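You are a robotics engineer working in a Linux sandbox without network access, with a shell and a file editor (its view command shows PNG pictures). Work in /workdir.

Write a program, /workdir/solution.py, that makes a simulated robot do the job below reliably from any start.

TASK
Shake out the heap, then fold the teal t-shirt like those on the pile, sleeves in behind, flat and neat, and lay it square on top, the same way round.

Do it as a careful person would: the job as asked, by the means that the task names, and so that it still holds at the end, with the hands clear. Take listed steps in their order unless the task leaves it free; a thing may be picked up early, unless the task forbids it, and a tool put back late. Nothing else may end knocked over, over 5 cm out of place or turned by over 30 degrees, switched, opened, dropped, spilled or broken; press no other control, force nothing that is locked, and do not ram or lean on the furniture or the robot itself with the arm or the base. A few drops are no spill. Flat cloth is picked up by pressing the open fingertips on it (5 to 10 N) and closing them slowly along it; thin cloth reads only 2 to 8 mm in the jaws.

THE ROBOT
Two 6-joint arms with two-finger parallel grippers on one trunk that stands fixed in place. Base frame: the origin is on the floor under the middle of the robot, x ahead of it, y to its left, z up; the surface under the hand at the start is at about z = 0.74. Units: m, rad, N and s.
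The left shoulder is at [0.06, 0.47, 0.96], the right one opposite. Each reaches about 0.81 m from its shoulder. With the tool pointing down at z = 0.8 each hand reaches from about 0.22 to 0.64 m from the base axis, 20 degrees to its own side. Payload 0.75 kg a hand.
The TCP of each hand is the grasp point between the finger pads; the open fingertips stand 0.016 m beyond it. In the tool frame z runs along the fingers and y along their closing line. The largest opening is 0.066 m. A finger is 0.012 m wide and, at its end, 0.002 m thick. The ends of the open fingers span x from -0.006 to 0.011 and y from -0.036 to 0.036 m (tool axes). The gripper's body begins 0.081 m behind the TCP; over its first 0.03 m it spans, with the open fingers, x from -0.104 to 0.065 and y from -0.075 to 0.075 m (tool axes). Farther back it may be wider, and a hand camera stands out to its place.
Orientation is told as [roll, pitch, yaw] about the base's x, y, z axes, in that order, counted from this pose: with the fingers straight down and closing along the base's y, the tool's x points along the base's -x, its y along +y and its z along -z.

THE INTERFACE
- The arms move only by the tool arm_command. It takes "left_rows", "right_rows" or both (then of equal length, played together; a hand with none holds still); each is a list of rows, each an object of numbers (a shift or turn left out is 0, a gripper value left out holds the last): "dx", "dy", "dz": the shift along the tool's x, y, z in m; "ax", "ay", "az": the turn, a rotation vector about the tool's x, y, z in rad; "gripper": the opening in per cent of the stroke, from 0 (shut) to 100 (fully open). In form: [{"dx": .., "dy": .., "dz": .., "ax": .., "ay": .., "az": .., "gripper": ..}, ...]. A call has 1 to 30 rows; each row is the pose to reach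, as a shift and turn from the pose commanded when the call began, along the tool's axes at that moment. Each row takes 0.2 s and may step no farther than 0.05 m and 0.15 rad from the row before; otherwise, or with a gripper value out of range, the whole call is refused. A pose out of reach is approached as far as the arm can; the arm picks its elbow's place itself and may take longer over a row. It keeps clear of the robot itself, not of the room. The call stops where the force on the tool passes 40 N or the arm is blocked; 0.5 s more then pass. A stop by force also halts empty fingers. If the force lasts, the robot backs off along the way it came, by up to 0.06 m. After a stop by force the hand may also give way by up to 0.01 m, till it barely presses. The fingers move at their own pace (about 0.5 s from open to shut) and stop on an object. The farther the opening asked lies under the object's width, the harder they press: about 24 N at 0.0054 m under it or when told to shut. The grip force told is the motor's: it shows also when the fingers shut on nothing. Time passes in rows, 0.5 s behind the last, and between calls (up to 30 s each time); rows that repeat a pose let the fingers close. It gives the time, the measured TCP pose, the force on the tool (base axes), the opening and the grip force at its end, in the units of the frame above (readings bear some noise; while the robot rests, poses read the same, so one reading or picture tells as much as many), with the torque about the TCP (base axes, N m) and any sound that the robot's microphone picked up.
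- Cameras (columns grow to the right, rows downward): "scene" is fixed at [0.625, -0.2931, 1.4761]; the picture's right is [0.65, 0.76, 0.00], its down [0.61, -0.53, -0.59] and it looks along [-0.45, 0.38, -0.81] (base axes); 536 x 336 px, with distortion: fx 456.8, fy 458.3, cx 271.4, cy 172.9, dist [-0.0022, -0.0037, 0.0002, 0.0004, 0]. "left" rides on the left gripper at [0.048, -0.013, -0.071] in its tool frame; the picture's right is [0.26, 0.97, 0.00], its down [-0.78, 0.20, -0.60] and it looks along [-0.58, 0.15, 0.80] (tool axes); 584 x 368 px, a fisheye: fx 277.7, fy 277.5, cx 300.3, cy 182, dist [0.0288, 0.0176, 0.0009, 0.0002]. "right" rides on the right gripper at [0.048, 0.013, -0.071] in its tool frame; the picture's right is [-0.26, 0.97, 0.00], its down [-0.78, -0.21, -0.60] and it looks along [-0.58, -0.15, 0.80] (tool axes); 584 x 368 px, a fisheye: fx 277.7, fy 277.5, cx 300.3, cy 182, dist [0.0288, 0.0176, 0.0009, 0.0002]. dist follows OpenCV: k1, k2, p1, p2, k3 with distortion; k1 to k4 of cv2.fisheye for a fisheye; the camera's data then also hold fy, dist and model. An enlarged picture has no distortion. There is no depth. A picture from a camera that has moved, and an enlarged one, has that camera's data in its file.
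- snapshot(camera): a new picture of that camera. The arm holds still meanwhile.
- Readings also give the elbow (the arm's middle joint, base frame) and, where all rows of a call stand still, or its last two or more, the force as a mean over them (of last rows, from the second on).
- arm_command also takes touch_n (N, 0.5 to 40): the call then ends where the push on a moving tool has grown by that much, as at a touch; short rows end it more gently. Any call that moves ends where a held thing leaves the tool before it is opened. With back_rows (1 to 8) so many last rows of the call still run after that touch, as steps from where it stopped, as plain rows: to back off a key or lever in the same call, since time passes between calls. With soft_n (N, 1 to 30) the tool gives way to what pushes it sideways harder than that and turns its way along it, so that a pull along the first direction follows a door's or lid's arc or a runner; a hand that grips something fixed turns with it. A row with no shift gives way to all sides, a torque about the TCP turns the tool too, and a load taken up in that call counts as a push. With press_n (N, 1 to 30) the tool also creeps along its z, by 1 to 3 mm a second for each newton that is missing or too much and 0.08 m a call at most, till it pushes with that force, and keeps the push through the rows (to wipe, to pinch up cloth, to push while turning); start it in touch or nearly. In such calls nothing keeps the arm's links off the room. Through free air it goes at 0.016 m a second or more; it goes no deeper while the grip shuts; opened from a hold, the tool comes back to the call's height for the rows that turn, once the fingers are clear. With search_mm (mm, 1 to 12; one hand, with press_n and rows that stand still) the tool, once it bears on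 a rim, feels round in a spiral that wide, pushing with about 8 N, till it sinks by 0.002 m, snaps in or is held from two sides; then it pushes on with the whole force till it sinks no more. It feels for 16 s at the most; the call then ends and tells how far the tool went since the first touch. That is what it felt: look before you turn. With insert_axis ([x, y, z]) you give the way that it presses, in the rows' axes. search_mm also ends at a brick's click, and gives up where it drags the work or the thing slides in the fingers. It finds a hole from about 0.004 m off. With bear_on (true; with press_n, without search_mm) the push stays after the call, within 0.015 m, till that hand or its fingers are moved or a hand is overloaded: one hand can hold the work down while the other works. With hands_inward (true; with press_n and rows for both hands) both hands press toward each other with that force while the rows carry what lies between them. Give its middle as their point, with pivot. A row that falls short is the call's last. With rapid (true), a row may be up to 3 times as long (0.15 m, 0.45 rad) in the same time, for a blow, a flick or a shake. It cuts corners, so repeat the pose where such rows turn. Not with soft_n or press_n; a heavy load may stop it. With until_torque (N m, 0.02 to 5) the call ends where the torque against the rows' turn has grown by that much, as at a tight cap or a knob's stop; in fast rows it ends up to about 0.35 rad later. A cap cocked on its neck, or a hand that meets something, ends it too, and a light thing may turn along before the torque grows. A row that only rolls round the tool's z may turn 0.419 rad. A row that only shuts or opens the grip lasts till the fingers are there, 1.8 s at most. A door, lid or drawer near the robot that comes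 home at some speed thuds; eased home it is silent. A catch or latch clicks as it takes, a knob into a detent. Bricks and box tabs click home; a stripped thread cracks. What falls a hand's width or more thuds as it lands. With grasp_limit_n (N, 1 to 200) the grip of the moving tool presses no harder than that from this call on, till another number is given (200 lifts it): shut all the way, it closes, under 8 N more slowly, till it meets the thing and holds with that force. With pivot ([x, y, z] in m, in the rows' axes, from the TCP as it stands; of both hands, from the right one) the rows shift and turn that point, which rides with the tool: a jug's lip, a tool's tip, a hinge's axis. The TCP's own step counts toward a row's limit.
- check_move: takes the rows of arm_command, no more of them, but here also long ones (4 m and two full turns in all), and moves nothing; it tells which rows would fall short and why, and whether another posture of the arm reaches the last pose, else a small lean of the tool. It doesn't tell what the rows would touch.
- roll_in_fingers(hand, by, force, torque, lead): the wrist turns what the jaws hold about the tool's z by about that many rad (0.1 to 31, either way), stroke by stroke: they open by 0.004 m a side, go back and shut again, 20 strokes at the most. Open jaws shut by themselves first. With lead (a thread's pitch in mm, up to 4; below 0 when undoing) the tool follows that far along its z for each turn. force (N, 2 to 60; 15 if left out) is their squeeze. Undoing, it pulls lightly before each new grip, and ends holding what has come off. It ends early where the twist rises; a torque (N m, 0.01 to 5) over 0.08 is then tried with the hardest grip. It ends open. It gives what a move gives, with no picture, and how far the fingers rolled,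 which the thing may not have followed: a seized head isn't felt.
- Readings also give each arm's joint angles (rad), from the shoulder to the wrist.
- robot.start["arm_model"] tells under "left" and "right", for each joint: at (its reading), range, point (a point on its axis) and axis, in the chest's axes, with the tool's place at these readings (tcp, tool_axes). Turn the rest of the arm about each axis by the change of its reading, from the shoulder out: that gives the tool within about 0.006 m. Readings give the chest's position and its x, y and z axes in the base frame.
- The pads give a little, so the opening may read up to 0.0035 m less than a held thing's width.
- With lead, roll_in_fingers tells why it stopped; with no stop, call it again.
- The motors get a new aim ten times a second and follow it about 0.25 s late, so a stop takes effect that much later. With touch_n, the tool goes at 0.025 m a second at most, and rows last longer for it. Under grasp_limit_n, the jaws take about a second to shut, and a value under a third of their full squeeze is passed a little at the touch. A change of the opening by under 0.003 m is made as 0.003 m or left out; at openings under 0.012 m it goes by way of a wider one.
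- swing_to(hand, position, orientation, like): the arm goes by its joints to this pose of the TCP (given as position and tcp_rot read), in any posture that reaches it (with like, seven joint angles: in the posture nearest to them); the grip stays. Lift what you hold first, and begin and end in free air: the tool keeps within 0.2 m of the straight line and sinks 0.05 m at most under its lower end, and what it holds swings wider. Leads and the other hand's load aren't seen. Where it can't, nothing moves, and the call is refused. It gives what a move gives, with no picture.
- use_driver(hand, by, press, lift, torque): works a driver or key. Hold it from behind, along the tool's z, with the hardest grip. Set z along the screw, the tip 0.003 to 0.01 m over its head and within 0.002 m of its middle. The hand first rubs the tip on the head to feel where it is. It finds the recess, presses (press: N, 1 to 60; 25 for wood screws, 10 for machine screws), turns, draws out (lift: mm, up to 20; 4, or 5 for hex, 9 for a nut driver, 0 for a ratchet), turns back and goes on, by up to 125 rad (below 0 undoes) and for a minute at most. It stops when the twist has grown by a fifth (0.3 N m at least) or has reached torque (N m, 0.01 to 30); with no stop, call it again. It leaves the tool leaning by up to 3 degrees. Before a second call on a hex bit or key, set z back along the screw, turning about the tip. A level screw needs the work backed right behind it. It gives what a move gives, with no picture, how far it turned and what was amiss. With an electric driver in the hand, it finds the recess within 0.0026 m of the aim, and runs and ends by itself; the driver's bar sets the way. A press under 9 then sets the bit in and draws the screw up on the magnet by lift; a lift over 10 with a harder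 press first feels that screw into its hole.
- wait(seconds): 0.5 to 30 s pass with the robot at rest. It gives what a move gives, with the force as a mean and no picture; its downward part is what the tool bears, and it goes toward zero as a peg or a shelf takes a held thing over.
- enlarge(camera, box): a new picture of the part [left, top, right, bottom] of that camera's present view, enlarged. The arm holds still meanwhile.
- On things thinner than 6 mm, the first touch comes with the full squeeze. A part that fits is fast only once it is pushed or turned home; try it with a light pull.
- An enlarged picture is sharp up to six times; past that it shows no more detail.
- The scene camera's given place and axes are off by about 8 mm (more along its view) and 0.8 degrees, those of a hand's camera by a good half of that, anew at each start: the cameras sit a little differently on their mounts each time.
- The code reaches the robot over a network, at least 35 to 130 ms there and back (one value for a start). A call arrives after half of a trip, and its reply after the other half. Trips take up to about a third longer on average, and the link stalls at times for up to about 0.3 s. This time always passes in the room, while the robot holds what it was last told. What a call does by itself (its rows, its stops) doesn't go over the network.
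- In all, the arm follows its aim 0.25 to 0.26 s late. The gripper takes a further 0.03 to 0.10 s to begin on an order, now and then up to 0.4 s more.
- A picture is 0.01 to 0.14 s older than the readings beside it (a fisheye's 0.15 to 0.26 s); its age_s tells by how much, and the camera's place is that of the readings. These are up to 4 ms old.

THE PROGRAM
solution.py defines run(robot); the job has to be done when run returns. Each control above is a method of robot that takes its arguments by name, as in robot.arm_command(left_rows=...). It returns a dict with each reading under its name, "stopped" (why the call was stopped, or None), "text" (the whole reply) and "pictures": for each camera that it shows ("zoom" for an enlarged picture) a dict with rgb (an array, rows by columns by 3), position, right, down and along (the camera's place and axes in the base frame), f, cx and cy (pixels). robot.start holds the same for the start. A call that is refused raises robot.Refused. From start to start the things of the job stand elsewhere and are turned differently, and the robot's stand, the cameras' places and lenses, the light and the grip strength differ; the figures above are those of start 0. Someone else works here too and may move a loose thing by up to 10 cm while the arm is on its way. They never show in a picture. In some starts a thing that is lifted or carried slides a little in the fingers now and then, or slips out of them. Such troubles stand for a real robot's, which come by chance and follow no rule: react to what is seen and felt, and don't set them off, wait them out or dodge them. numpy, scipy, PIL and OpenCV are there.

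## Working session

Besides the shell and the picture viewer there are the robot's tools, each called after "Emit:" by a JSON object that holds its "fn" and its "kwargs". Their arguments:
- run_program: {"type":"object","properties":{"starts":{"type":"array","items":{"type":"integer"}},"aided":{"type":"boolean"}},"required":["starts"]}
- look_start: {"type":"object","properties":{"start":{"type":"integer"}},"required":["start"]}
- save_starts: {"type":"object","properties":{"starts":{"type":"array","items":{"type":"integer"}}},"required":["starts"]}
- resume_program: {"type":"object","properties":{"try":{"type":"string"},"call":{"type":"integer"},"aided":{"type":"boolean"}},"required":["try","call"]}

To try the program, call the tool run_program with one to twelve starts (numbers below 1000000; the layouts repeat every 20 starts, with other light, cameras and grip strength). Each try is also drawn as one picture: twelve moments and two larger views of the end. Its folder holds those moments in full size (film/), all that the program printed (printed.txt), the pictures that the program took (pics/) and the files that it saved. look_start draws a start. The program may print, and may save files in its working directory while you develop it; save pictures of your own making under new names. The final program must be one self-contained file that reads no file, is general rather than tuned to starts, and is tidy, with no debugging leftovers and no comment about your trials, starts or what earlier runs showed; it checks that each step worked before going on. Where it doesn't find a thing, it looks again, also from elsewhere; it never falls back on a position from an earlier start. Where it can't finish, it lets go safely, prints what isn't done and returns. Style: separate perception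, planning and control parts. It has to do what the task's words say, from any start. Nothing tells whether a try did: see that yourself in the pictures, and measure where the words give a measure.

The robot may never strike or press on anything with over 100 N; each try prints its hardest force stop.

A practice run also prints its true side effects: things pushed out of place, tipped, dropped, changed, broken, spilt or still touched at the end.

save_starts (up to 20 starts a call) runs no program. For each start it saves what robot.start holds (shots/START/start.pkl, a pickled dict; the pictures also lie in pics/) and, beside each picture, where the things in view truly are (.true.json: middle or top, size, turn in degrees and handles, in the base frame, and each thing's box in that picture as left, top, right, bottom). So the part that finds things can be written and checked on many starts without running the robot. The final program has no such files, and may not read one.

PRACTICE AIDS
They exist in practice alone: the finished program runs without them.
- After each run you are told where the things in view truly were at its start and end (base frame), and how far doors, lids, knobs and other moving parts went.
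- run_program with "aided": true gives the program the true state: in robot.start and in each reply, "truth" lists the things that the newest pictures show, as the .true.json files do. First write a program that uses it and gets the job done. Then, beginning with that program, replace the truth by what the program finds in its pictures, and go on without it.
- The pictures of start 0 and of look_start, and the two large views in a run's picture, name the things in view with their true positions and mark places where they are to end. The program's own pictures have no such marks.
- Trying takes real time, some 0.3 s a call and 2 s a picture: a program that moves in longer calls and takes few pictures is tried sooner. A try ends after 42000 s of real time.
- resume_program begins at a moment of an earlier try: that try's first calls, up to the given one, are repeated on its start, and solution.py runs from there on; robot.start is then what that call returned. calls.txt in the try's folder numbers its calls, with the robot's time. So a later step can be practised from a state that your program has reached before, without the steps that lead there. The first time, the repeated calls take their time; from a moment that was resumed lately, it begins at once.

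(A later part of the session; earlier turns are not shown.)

View /workdir/m.png

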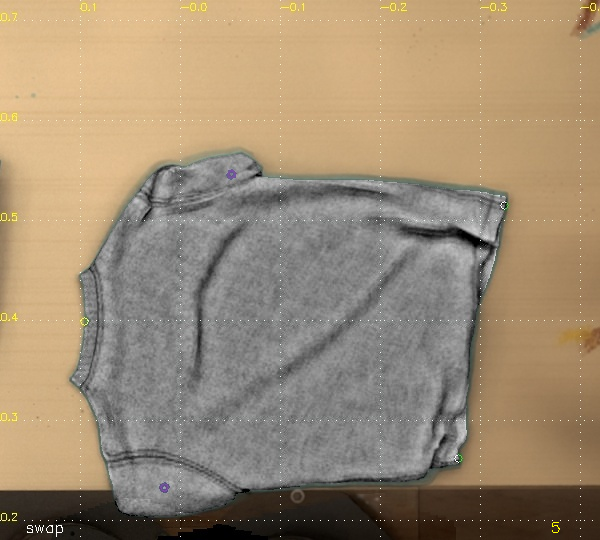

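```bash
cd /workdir && ls && ls runs | tail -8 && wc -l src/* dev/* && cat src/10_kin.py src/18_axes.py
```

```text
__pycache__
dev
m.png
m16.png
pics
runs
shots
solution.py
src
start0
016_start5
017_start5
018_start5
019_start5
020_start5
021_start5
022_start5
023_start5
   145 src/10_kin.py
   206 src/15_vision.py
    30 src/18_axes.py
   164 src/20_control.py
    49 src/30_look.py
     2 dev/b.sh
    38 dev/base0.py
    98 dev/cal1.py
    25 dev/choose_cal.py
    23 dev/choose_views.py
   118 dev/e.py
    19 dev/e1.py
     0 dev/fm.pkl
    58 dev/harness.py
    31 dev/kin.py
     8 dev/ld.py
   110 dev/lib1.py
    11 dev/mont.py
    13 dev/sag.py
     9 dev/show.sh
    23 dev/viz.py
  1180 total
import cv2
import numpy as np
from scipy import ndimage
from scipy.optimize import least_squares
from scipy.spatial import cKDTree
from scipy.spatial.transform import Rotation

TABLE_Z = 0.74
HANDS = ("left", "right")


class Trouble(Exception):
    """A step did not work out."""


# ======================================================================================
# Geometry and kinematics
# ======================================================================================

TOOL_DOWN = np.diag([-1.0, 1.0, -1.0])
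TIP = 0.016  # the fingertips stand this far beyond the TCP
UP = np.array([0.0, 0.0, 1.0])


def unit(v):
    v = np.asarray(v, float)
    return v / max(np.linalg.norm(v), 1e-12)


def heading(v):
    return float(np.arctan2(v[1], v[0]))


def direction(angle):
    return np.array([np.cos(angle), np.sin(angle)])


def normal(v):
    """The plane vector v turned a quarter turn to the left."""
    return np.array([-v[1], v[0]])


def wrap(angle, period=2 * np.pi):
    return (angle + period / 2) % period - period / 2


def above(xy, height):
    return np.array([xy[0], xy[1], TABLE_Z + height])


def rot_y(a):
    c, s = np.cos(a), np.sin(a)
    return np.array([[c, 0, s], [0, 1, 0], [-s, 0, c]])


def rot_z(a):
    c, s = np.cos(a), np.sin(a)
    return np.array([[c, -s, 0], [s, c, 0], [0, 0, 1]])


def rot_about(vector):
    return cv2.Rodrigues(np.asarray(vector, float))[0]


def rot_vector(matrix):
    return Rotation.from_matrix(matrix).as_rotvec()


def tool_axes(yaw, lean=0.0):
    """Fingers down, leaning toward the heading yaw, closing level and across it."""
    return rot_z(yaw) @ rot_y(-lean) @ TOOL_DOWN


class Linkage:
    """Kinematics of one arm. A pose is the place of the fingertips and the tool axes."""

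    UPPER, CRANK, FOREARM, HAND = 0.3, 0.06, 0.3, 0.1997 + TIP
    JOINTS = [0, 1, 3, 4, 5, 6]  # the readings that belong to real joints
    LOW = np.array([-2.9, -1.7, 0.5, -2.6, 0.12, -2.95])
    HIGH = np.array([2.9, 1.19, 3.0, 2.6, 2.08, 2.95])

    def __init__(self, hand):
        self.sense = -1.0 if hand == "left" else 1.0
        self.shoulder = np.array([0.06, -0.47 * self.sense, 0.96])

    def frames(self, q):
        """Elbow, wrist, fingertips and tool axes at the joint angles q."""
        upper = rot_z(self.sense * q[0]) @ rot_y(q[1])
        elbow = self.shoulder + upper @ [self.CRANK, 0, self.UPPER]
        fore = upper @ rot_y(q[2])
        wrist = elbow + fore[:, 2] * self.FOREARM
        axes = fore @ rot_z(self.sense * q[3]) @ rot_y(q[4]) @ rot_z(self.sense * q[5])
        return elbow, wrist, wrist + axes[:, 2] * self.HAND, axes

    def forward(self, q):
        return self.frames(q)[2:]

    def inverse(self, position, axes):
        w = position - axes[:, 2] * self.HAND - self.shoulder
        upper, crank = np.hypot(self.UPPER, self.CRANK), np.arctan2(self.CRANK, self.UPPER)
        cosine = (w @ w - upper ** 2 - self.FOREARM ** 2) / (2 * upper * self.FOREARM)
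        bend = np.arccos(np.clip(cosine, -1, 1))
        rise = np.arctan2(np.hypot(w[0], w[1]), w[2]) - np.arctan2(
            self.FOREARM * np.sin(bend), upper + self.FOREARM * np.cos(bend))
        yaw = heading(w)
        m = (rot_z(yaw) @ rot_y(rise + bend)).T @ axes
        return np.array([self.sense * yaw, rise - crank, bend + crank,
                         self.sense * np.arctan2(m[1, 2], m[0, 2]),
                         np.arccos(np.clip(m[2, 2], -1, 1)),
                         self.sense * np.arctan2(m[2, 1], -m[2, 0])])

    def reaches(self, position, axes):
        q = self.inverse(position, axes)
        return bool(np.all(q > self.LOW) and np.all(q < self.HIGH))

    def lean_to_reach(self, position, axes):
        """The tool axes, leaned away from the shoulder just as far as the position needs."""
        def stretched(candidate):
            q = self.inverse(position, candidate)
            return q[2] < self.LOW[2] or q[1] > self.HIGH[1] or q[4] > self.HIGH[4]

        if not stretched(axes):
            return axes
        outward = unit(position - self.shoulder)
        turn = unit(np.cross(axes[:, 2], outward)) * np.arccos(axes[:, 2] @ outward)
        low, high = 0.0, next((share for share in np.arange(0.1, 0.95, 0.1)
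                               if not stretched(rot_about(turn * share) @ axes)), 0.7)
        for _ in range(8):
            middle = (low + high) / 2
            low, high = (middle, high) if stretched(rot_about(turn * middle) @ axes) else (low, middle)
        return rot_about(turn * high) @ axes

    def sag(self, q):
        """How far the soft shoulder and elbow yield to the weight of the arm."""
        elbow, wrist, tip, _ = self.frames(q)
        outward = np.append(direction(self.sense * q[0]), 0)
        levers = np.array([(self.shoulder + elbow) / 2, (elbow + wrist) / 2,
                           wrist + 0.417 * (tip - wrist)]) @ outward
        weights = np.array([7.8, 5.9, 7.4])
        at_shoulder = weights @ (levers - self.shoulder @ outward)
        at_elbow = weights[1:] @ (levers[1:] - elbow @ outward)
        return np.array([0, 0.0034 * at_shoulder, 0.0022 * at_elbow, 0, 0, 0])


LINKAGE = {hand: Linkage(hand) for hand in HANDS}


def clear_of_trunk(hand, point, axes):
    wrist = point - axes[:, 2] * Linkage.HAND
    return wrist[0] > 0.235 or wrist[2] > 1.02


def pinch_axes(hand, point, yaw, firmness=1.0):
    """Tool axes that reach the point with both fingertips level, turned as near to yaw as can be.

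    Gives (cost, yaw, axes), or None where the point is out of reach.
    """
    leans = np.arange(0.0, 0.76, 0.05)
    choices = [(firmness * abs(turn) + 0.6 * abs(lean), yaw + turn, lean)
               for turn in np.arange(-1.5, 1.51, 0.15) for lean in np.append(leans, -leans[1:14])]
    for cost, turned, lean in sorted(choices):
        axes = tool_axes(turned, lean)
        if LINKAGE[hand].reaches(point - 0.008 * UP, axes) and clear_of_trunk(hand, point, axes):
            return cost, turned, axes
    return None


def outward(hand, point):
    return heading(point[:2] - LINKAGE[hand].shoulder[:2])


def nearest_turn(hand, point, yaw, later=0.0):
    """Of the two yaws that close along one line, that which leaves room to turn later."""
    middle = outward(hand, point) - later / 2
    return middle + wrap(yaw - middle, np.pi)
```

```bash
cd /workdir && cat src/20_control.py src/30_look.py src/15_vision.py
```

```text
# ======================================================================================
# Control
# ======================================================================================

FRICTION_LAG = np.array([0.0034, 0.0107, 0.0075, 0.002, 0.001, 0.006])
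STROKE = 0.066


class Arm:
    """What is known of one arm: its calibration, its readings and its last command."""

    def __init__(self, hand):
        self.hand = hand
        self.linkage = LINKAGE[hand]
        self.offsets = np.zeros(6)  # true joint angles less the readings
        self.mount = np.zeros(6)  # turn and shift of the camera on its mount
        self.lag = np.zeros(6)  # how far the joints trail their aim
        self.joints = self.width = self.force = None
        self.command = None  # the commanded pose, in the terms of the readings
        self.sure = False  # whether the command is known rather than guessed
        self.goal = None  # the true pose that the command stands for

    def read(self, reply):
        self.joints = np.array(reply[self.hand + "_joint angles"])[Linkage.JOINTS]
        self.width = reply[self.hand + "_width"]
        self.force = np.array(reply[self.hand + "_wrist_force"])

    def pose(self):
        return self.linkage.forward(self.joints + self.offsets)

    def tip(self):
        return self.pose()[0]

    def guess_command(self):
        self.command = self.linkage.forward(self.joints - self.linkage.sag(self.joints) + self.lag)
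        self.goal = self.pose()

    def commands_for(self, poses):
        """Commands that take the true fingertips through the poses, allowing for sag and friction."""
        previous, commands = self.linkage.inverse(*self.goal), []
        for pose in poses:
            q = self.linkage.inverse(*pose)
            self.lag = np.clip(self.lag + q - previous, -FRICTION_LAG, FRICTION_LAG)
            previous = q
            commands.append(self.linkage.forward(q - self.offsets - self.linkage.sag(q) + self.lag))
        return commands


def step_between(a, b):
    """Shift of the TCP and turn from the pose a to the pose b, along the axes of a."""
    shift = b[0] - a[0] - TIP * (b[1][:, 2] - a[1][:, 2])
    return a[1].T @ shift, rot_vector(a[1].T @ b[1])


def pose_between(a, b, share):
    return a[0] + share * (b[0] - a[0]), a[1] @ rot_about(share * step_between(a, b)[1])


def sample_paths(arms, paths, speed, turn_rate):
    """Poses, one a row, that lead the fingertips of the hands through their waypoints in step.

    A waypoint is (fingertip position, tool axes); axes of None keep those before.
    """
    fine = {}
    for hand, waypoints in paths.items():
        tip, axes = arms[hand].goal
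        fine[hand] = [(tip, axes)]
        for next_tip, next_axes in waypoints:
            next_axes = axes if next_axes is None else next_axes
            turn = rot_vector(axes.T @ next_axes)
            for share in np.linspace(0, 1, 13 if len(waypoints) < 6 else 5)[1:]:
                point = tip + share * (next_tip - tip)
                fine[hand].append((point, LINKAGE[hand].lean_to_reach(point, axes @ rot_about(turn * share))))
            tip, axes = np.asarray(next_tip, float), next_axes
    cost = np.max([[max(np.linalg.norm(b[0] - a[0]) / speed,
                        np.linalg.norm(rot_vector(a[1].T @ b[1])) / turn_rate)
                    for a, b in zip(poses, poses[1:])] for poses in fine.values()], axis=0)
    clock = np.append(0, np.cumsum(cost + 1e-9))
    count = max(1, int(np.ceil(clock[-1] / 0.2)))
    places = np.interp(np.arange(1, count + 1) / count * clock[-1], clock, np.arange(len(clock)))
    spans = np.minimum(places.astype(int), len(clock) - 2)
    return {hand: [pose_between(poses[i], poses[i + 1], place - i) for i, place in zip(spans, places)]
            for hand, poses in fine.items()}


class Body:
    """Moves the hands in true base coordinates."""

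    def __init__(self, robot):
        self.robot = robot
        self.arms = {hand: Arm(hand) for hand in HANDS}
        self.read(robot.start)
        for arm in self.arms.values():
            arm.guess_command()

    def read(self, reply):
        for arm in self.arms.values():
            arm.read(reply)

    def send(self, rows, **options):
        """Plays rows; tells whether they ran to their end."""
        reply = self.robot.arm_command(**{hand + "_rows": r for hand, r in rows.items()}, **options)
        self.read(reply)
        whole = not reply["stopped"] and "as far as the arm can" not in reply["text"]
        exact = whole and "press_n" not in options
        for hand in rows:
            arm = self.arms[hand]
            if not (exact and arm.sure):
                arm.guess_command()
            arm.sure = exact and (arm.sure or arm.tip()[2] > TABLE_Z + 0.015)
        return whole

    def play(self, poses, opening=None, rapid=False):
        """Takes the hands through the poses, one a row; a step too long for a row is split."""
        waiting = {hand: self.arms[hand].commands_for(path) for hand, path in poses.items()}
        longest = np.array([0.049, 0.147]) * (3 if rapid else 1)
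        while any(waiting.values()):
            rows = {hand: [] for hand in poses}
            origins = {hand: self.arms[hand].command for hand in poses}
            for _ in range(30):
                if not any(waiting.values()):
                    break
                parts = int(np.ceil(1e-6 + max(
                    np.max(np.linalg.norm(step_between(self.arms[hand].command, queue[0]), axis=1) / longest)
                    for hand, queue in waiting.items())))
                for hand, queue in waiting.items():
                    arm = self.arms[hand]
                    arm.command = queue.pop(0) if parts == 1 else pose_between(arm.command, queue[0], 1 / parts)
                    step = np.concatenate(step_between(origins[hand], arm.command))
                    rows[hand].append(dict(zip(("dx", "dy", "dz", "ax", "ay", "az"), map(float, step))))
            for hand in poses:
                self.arms[hand].goal = poses[hand][-1]
                if opening and hand in opening:
                    rows[hand][0]["gripper"] = 100 * opening[hand] / STROKE
            if not self.send(rows, **({"rapid": True} if rapid else {})):
                raise Trouble("an arm was stopped on its way")

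    def move(self, paths, speed=0.2, opening=None, rest=0):
        """Leads the fingertips through waypoints, both hands in step, and rests for some rows."""
        rapid = speed > 0.22
        poses = sample_paths(self.arms, paths, speed, 1.9 if rapid else 0.64)
        self.play({hand: path + [path[-1]] * rest for hand, path in poses.items()}, opening, rapid)

    def travel(self, goals, opening=None, rest=0):
        """Brisk move of empty hands, each by its joints to one pose, never lower than its ends."""
        paths = {}
        for hand, (tip, axes) in goals.items():
            linkage, start = LINKAGE[hand], self.arms[hand].goal
            ends = linkage.inverse(*start), linkage.inverse(tip, linkage.lean_to_reach(tip, axes))
            paths[hand] = [linkage.forward(q) for q in np.linspace(*ends, 9)[1:]]
            for point, _ in paths[hand]:
                point[2] = max(point[2], min(tip[2], start[0][2]))
        self.move(paths, 0.5, opening, rest)

    def grip(self, hands, width):
        self.send({hand: [{"gripper": 100 * width / STROKE}] for hand in hands})

    def wait(self, seconds):
        self.read(self.robot.wait(seconds=seconds))

    def picture(self, hand):
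        return View(hand, self.arms[hand].joints, self.robot.snapshot(camera=hand)["pictures"][hand])


CALIBRATION_POSTURES = np.array([
    [0.70, 0.40, 0.70, 0.10, 1.95, 0.66], [0.23, -0.34, 1.33, 0.37, 1.85, 1.88],
    [0.72, 0.50, 1.16, -0.44, 1.21, 2.50], [0.48, 0.62, 1.00, 0.69, 1.43, -0.11],
    [0.95, 0.30, 1.50, -0.46, 0.90, -0.78], [0.57, 0.27, 1.32, 0.00, 1.30, -2.31],
    [0.34, -0.09, 1.80, -0.38, 0.92, -2.00], [0.10, 0.00, 1.40, 0.00, 1.60, -0.60]])


class Eyes:
    def __init__(self, body):
        self.body = body
        self.clear = {}

    def take(self, hand):
        view = self.body.picture(hand)
        view.place(self.body.arms[hand].offsets, self.body.arms[hand].mount)
        view.clear = self.clear.get(hand, view.clear)
        return view

    def calibrate(self):
        body, views = self.body, []
        body.travel({hand: parked(hand) for hand in HANDS})
        for hand in HANDS:
            own = []
            for pose in [overlook(hand)] + [LINKAGE[hand].forward(q) for q in CALIBRATION_POSTURES]:
                body.travel({hand: pose}, rest=3)
                own.append(self.take(hand))
            body.travel({hand: parked(hand)})
            self.clear[hand] = clear_of_fingers(own)
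            for view in own:
                view.clear = self.clear[hand]
            views += own
        errors, agreeing = calibrate(views)
        for hand, arm in body.arms.items():
            arm.offsets, arm.mount = errors[hand]
            arm.goal = arm.pose()
        return views, agreeing


def parked(hand):
    return np.array([0.3, -0.45 * LINKAGE[hand].sense, 1.12]), tool_axes(0.0)


def overlook(hand):
    """A pose from which the hand's camera sees the work area between the open fingers."""
    joints = {"left": [0.475, 0.007, 0.533, 0.739, 1.661, 2.305],
              "right": [0.672, -0.041, 0.52, 0.46, 1.763, 2.381]}[hand]
    return LINKAGE[hand].forward(np.array(joints))


# ======================================================================================
# Perception: cameras and their calibration
# ======================================================================================

class Grid:
    """A plan of the table as a picture: rows run toward the robot, columns to its right."""

    def __init__(self, x_range, y_range, step):
        self.corner, self.step = np.array([x_range[1], y_range[1]]), step
        rows, columns = (np.arange(round((b - a) / step)) for a, b in (x_range, y_range))
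        self.xy = (self.corner - step * np.stack(np.meshgrid(rows, columns, indexing="ij"), -1))
        self.shape = self.xy.shape[:2]

    def cells(self, xy):
        return (self.corner - np.asarray(xy)) / self.step

    def points(self, cells):
        return self.corner - np.asarray(cells) * self.step

    def sample(self, values, xy, order=1):
        cells = np.moveaxis(self.cells(xy), -1, 0)
        return ndimage.map_coordinates(values, cells, order=order, mode="nearest")

    def fill(self, polygon):
        mask = np.zeros(self.shape, np.uint8)
        cv2.fillPoly(mask, [np.round(self.cells(polygon)[:, ::-1] * 16).astype(np.int32)], 1, shift=4)
        return mask > 0

    def outline(self, mask):
        contours = cv2.findContours(mask.astype(np.uint8), cv2.RETR_EXTERNAL, cv2.CHAIN_APPROX_NONE)[0]
        return self.points(max(contours, key=cv2.contourArea)[:, 0, ::-1])

    def disc(self, radius):
        size = 2 * max(1, round(radius / self.step)) + 1
        return cv2.getStructuringElement(cv2.MORPH_ELLIPSE, (size, size))

    def morph(self, mask, operation, radius):
        return cv2.morphologyEx(mask.astype(np.uint8), operation, self.disc(radius)) > 0

    def area(self, mask):
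        return float(np.sum(mask)) * self.step ** 2


class View:
    """A picture of a hand camera with the place it was taken from."""

    def __init__(self, hand, joints, picture):
        self.hand, self.joints, self.rgb = hand, joints, picture["rgb"]
        self.focal = np.array([picture["f"], picture.get("fy", picture["f"])])
        self.centre = np.array([picture["cx"], picture["cy"]])
        self.fisheye = picture.get("model") == "fisheye"
        self.distortion = np.array(picture["dist"][:4]) if self.fisheye else None
        u, _, v = np.linalg.svd(np.stack([picture[k] for k in ("right", "down", "along")], 1))
        self.position, self.axes = np.array(picture["position"]), u @ v
        tip, tool = LINKAGE[hand].forward(joints)
        self.in_tool = tool.T @ (self.position - tip), tool.T @ self.axes
        self.clear = np.ones(self.rgb.shape[:2], np.uint8)  # 0 where the fingers hide the room

    def place(self, offsets, mount):
        tip, tool = LINKAGE[self.hand].forward(self.joints + offsets)
        self.position = tip + tool @ (self.in_tool[0] + mount[3:])
        self.axes = tool @ rot_about(mount[:3]) @ self.in_tool[1]

    def spread(self, angle):
        return 1 + angle ** 2 * np.polyval(self.distortion[::-1], angle ** 2)

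    def project(self, points):
        local = ((points - self.position) @ self.axes).astype(np.float32)
        off_axis = np.hypot(local[..., 0], local[..., 1]) + 1e-9
        angle = np.minimum(np.arctan2(off_axis, local[..., 2]), 1.45)
        radius = angle * self.spread(angle) if self.fisheye else np.tan(angle)
        return (local[..., :2] * (radius / off_axis)[..., None] * self.focal + self.centre).astype(np.float32)

    def rays(self, pixels):
        """Directions of the pixels in the camera's own axes."""
        flat = (np.asarray(pixels, float) - self.centre) / self.focal
        radius = np.linalg.norm(flat, axis=-1) + 1e-12
        angle = np.arctan(radius)
        for _ in range(8 if self.fisheye else 0):
            angle = radius / self.spread(angle)
        return np.concatenate([flat * (np.sin(angle) / radius)[..., None], np.cos(angle)[..., None]], -1)

    def plan(self, grid, height):
        """The picture laid on a level above the table: colours, detail (pixels a metre), pixels."""
        points = np.dstack([grid.xy, np.full(grid.shape, TABLE_Z + height)])
        pixels = self.project(points)
        seen = cv2.remap(self.clear, pixels, None, cv2.INTER_NEAREST)
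        sight = points - self.position
        detail = seen * self.focal[0] * -sight[..., 2] / np.sum(sight ** 2, -1)
        return cv2.remap(self.rgb, pixels, None, cv2.INTER_CUBIC), detail.astype(np.float32), pixels


def clear_of_fingers(views):
    """The pixels that the open fingers leave free: those that are bright in many of the views."""
    brightness = np.percentile([view.rgb.max(-1) for view in views], 70, axis=0)
    bright = (brightness > 0.5 * np.percentile(brightness, 85)).astype(np.uint8)
    bright = cv2.morphologyEx(bright, cv2.MORPH_OPEN, np.ones((5, 5), np.uint8))
    labels = ndimage.label(bright)[0]
    largest = labels == np.argmax(np.bincount(labels[labels > 0]))
    return cv2.erode(ndimage.binary_fill_holes(largest).astype(np.uint8), np.ones((7, 7), np.uint8),
                     borderValue=0)


class Texture:
    """The fine markings of the table and of what lies on it, as one view shows them from above."""

    GRID = Grid((0.2, 1.1), (-0.7, 0.7), 0.002)
    HALF = 10  # half the side of a patch, in cells

    def __init__(self, view):
        self.view = view
        colours, detail, self.pixels = view.plan(self.GRID, 0.0)
        seen = (detail > 150).astype(np.float32)
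        shades = np.log(colours.astype(np.float32) + 12)
        mean = cv2.GaussianBlur(shades * seen[..., None], (0, 0), 6) / (
            cv2.GaussianBlur(seen, (0, 0), 6)[..., None] + 1e-3)
        self.relief = ((cv2.GaussianBlur(shades, (0, 0), 1.2) - mean) * seen[..., None]).astype(np.float16)
        side = 2 * self.HALF + 1
        self.inside = cv2.erode(seen.astype(np.uint8), np.ones((side, side), np.uint8), borderValue=0)
        grey = self.relief.astype(np.float32).sum(-1)
        strengths = np.sort(cv2.cornerEigenValsAndVecs(grey, 9, 3)[..., :2], -1)
        distinct = (strengths[..., 0] > 0.12 * strengths[..., 1]) & (strengths[..., 0] > 1e-4)
        marks = cv2.goodFeaturesToTrack(grey, 70, 5e-4, 12, blockSize=9,
                                        mask=self.inside * distinct.astype(np.uint8))
        self.marks = [] if marks is None else marks[:, 0].astype(int)
        wood = is_wood(colours).astype(np.float32)
        self.on_wood = cv2.blur(wood, (side, side)) > 0.7

    def matches(self, other, reach):
        """For marks found again in the other view: both rays, and whether the mark is on the table."""
        half, found = self.HALF, []
        for x, y in self.marks:
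            left, top = max(0, x - reach - half), max(0, y - reach - half)
            window = np.s_[top:y + reach + half + 1, left:x + reach + half + 1]
            inside = other.inside[window][half:-half, half:-half]
            if not inside.any():
                continue
            patch = self.relief[y - half:y + half + 1, x - half:x + half + 1]
            score = inside * cv2.matchTemplate(other.relief[window].astype(np.float32),
                                               patch.astype(np.float32), cv2.TM_CCOEFF_NORMED)
            _, best, _, (i, j) = cv2.minMaxLoc(score)
            if best < 0.75 or min(i, j) < 1 or inside[j - 1:j + 2, i - 1:i + 2].sum() < 9:
                continue
            fine = [(c - a) / (2 * (2 * b - a - c) + 1e-6)
                    for a, b, c in (score[j - 1:j + 2, i], score[j, i - 1:i + 2])]
            score[max(0, j - 5):j + 6, max(0, i - 5):i + 6] = 0
            if score.max() < best - 0.1:
                cell = [[top + half + j + fine[0]], [left + half + i + fine[1]]]
                pixel = [ndimage.map_coordinates(other.pixels[..., k], cell, order=1)[0] for k in (0, 1)]
                found.append([*self.view.rays(self.pixels[y, x]), *other.view.rays(pixel),
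                              self.on_wood[y, x]])
        return found


def calibrate(views):
    """Joint offsets and camera mount of each arm that make the views agree, and the share that do."""
    spread = np.tile([0.012, 0.012, 0.012, 0.04, 0.025, 0.04] + [0.005] * 3 + [0.004] * 3, 2)

    def split(values):
        return {hand: (part[:6], part[6:]) for hand, part in zip(HANDS, values.reshape(2, 12))}

    def disagreement(values):
        errors = split(values)
        for view in views:
            view.place(*errors[view.hand])
        positions = np.array([view.position for view in views])
        axes = np.array([view.axes for view in views])
        spots, slopes, ranges = [], [], []
        for index, rays in ((pairs[:, 0], matches[:, :3]), (pairs[:, 1], matches[:, 3:6])):
            sight = np.einsum("nij,nj->ni", axes[index], rays)
            length = (TABLE_Z - positions[index, 2]) / sight[:, 2]
            spots.append(positions[index, :2] + sight[:, :2] * length[:, None])
            slopes.append(sight[:, :2] / sight[:, 2:])
            ranges.append(-length / sight[:, 2])
        gap = (spots[0] - spots[1]) * (2 * views[0].focal[0] / (ranges[0] + ranges[1]))[:, None]
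        parallax = slopes[0] - slopes[1]
        parallax /= np.linalg.norm(parallax, axis=1, keepdims=True) + 1e-9
        return np.array([gap[:, 0] * parallax[:, 1] - gap[:, 1] * parallax[:, 0],
                         np.sum(gap * parallax, 1) * matches[:, 6]])

    values = np.zeros(24)
    for reach, tolerances in ((45, (12, 6, 3, 2)), (14, (2, 1, 0.7))):
        textures = [Texture(view) for view in views]
        found = [[i, j, *match] for j, b in enumerate(textures) for i, a in enumerate(textures[:j])
                 for match in a.matches(b, reach)]
        if len(found) < 40:
            return split(values), 0.0
        pairs, matches = np.array(found)[:, :2].astype(int), np.array(found)[:, 2:]
        for tolerance in np.repeat(tolerances, 3):
            weights = 1 / np.sqrt(tolerance ** 2 + np.sum(disagreement(values) ** 2, 0))
            values = least_squares(lambda v: np.append(disagreement(v) * weights, v / spread),
                                   values, x_scale=spread, max_nfev=3).x
        agreeing = np.mean(np.hypot(*disagreement(values)) < 2)
    return split(values), float(agreeing)


def is_teal(rgb):
    red, green, blue = np.moveaxis(rgb.astype(np.float32), -1, 0)
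    return np.minimum(green, 1.15 * blue) > 1.25 * red + 3


def is_wood(rgb):
    red, green, blue = np.moveaxis(rgb.astype(np.float32), -1, 0)
    return (red > 1.22 * blue) & (green > 0.68 * red) & (red > 0.92 * green) & (red > 50)
```

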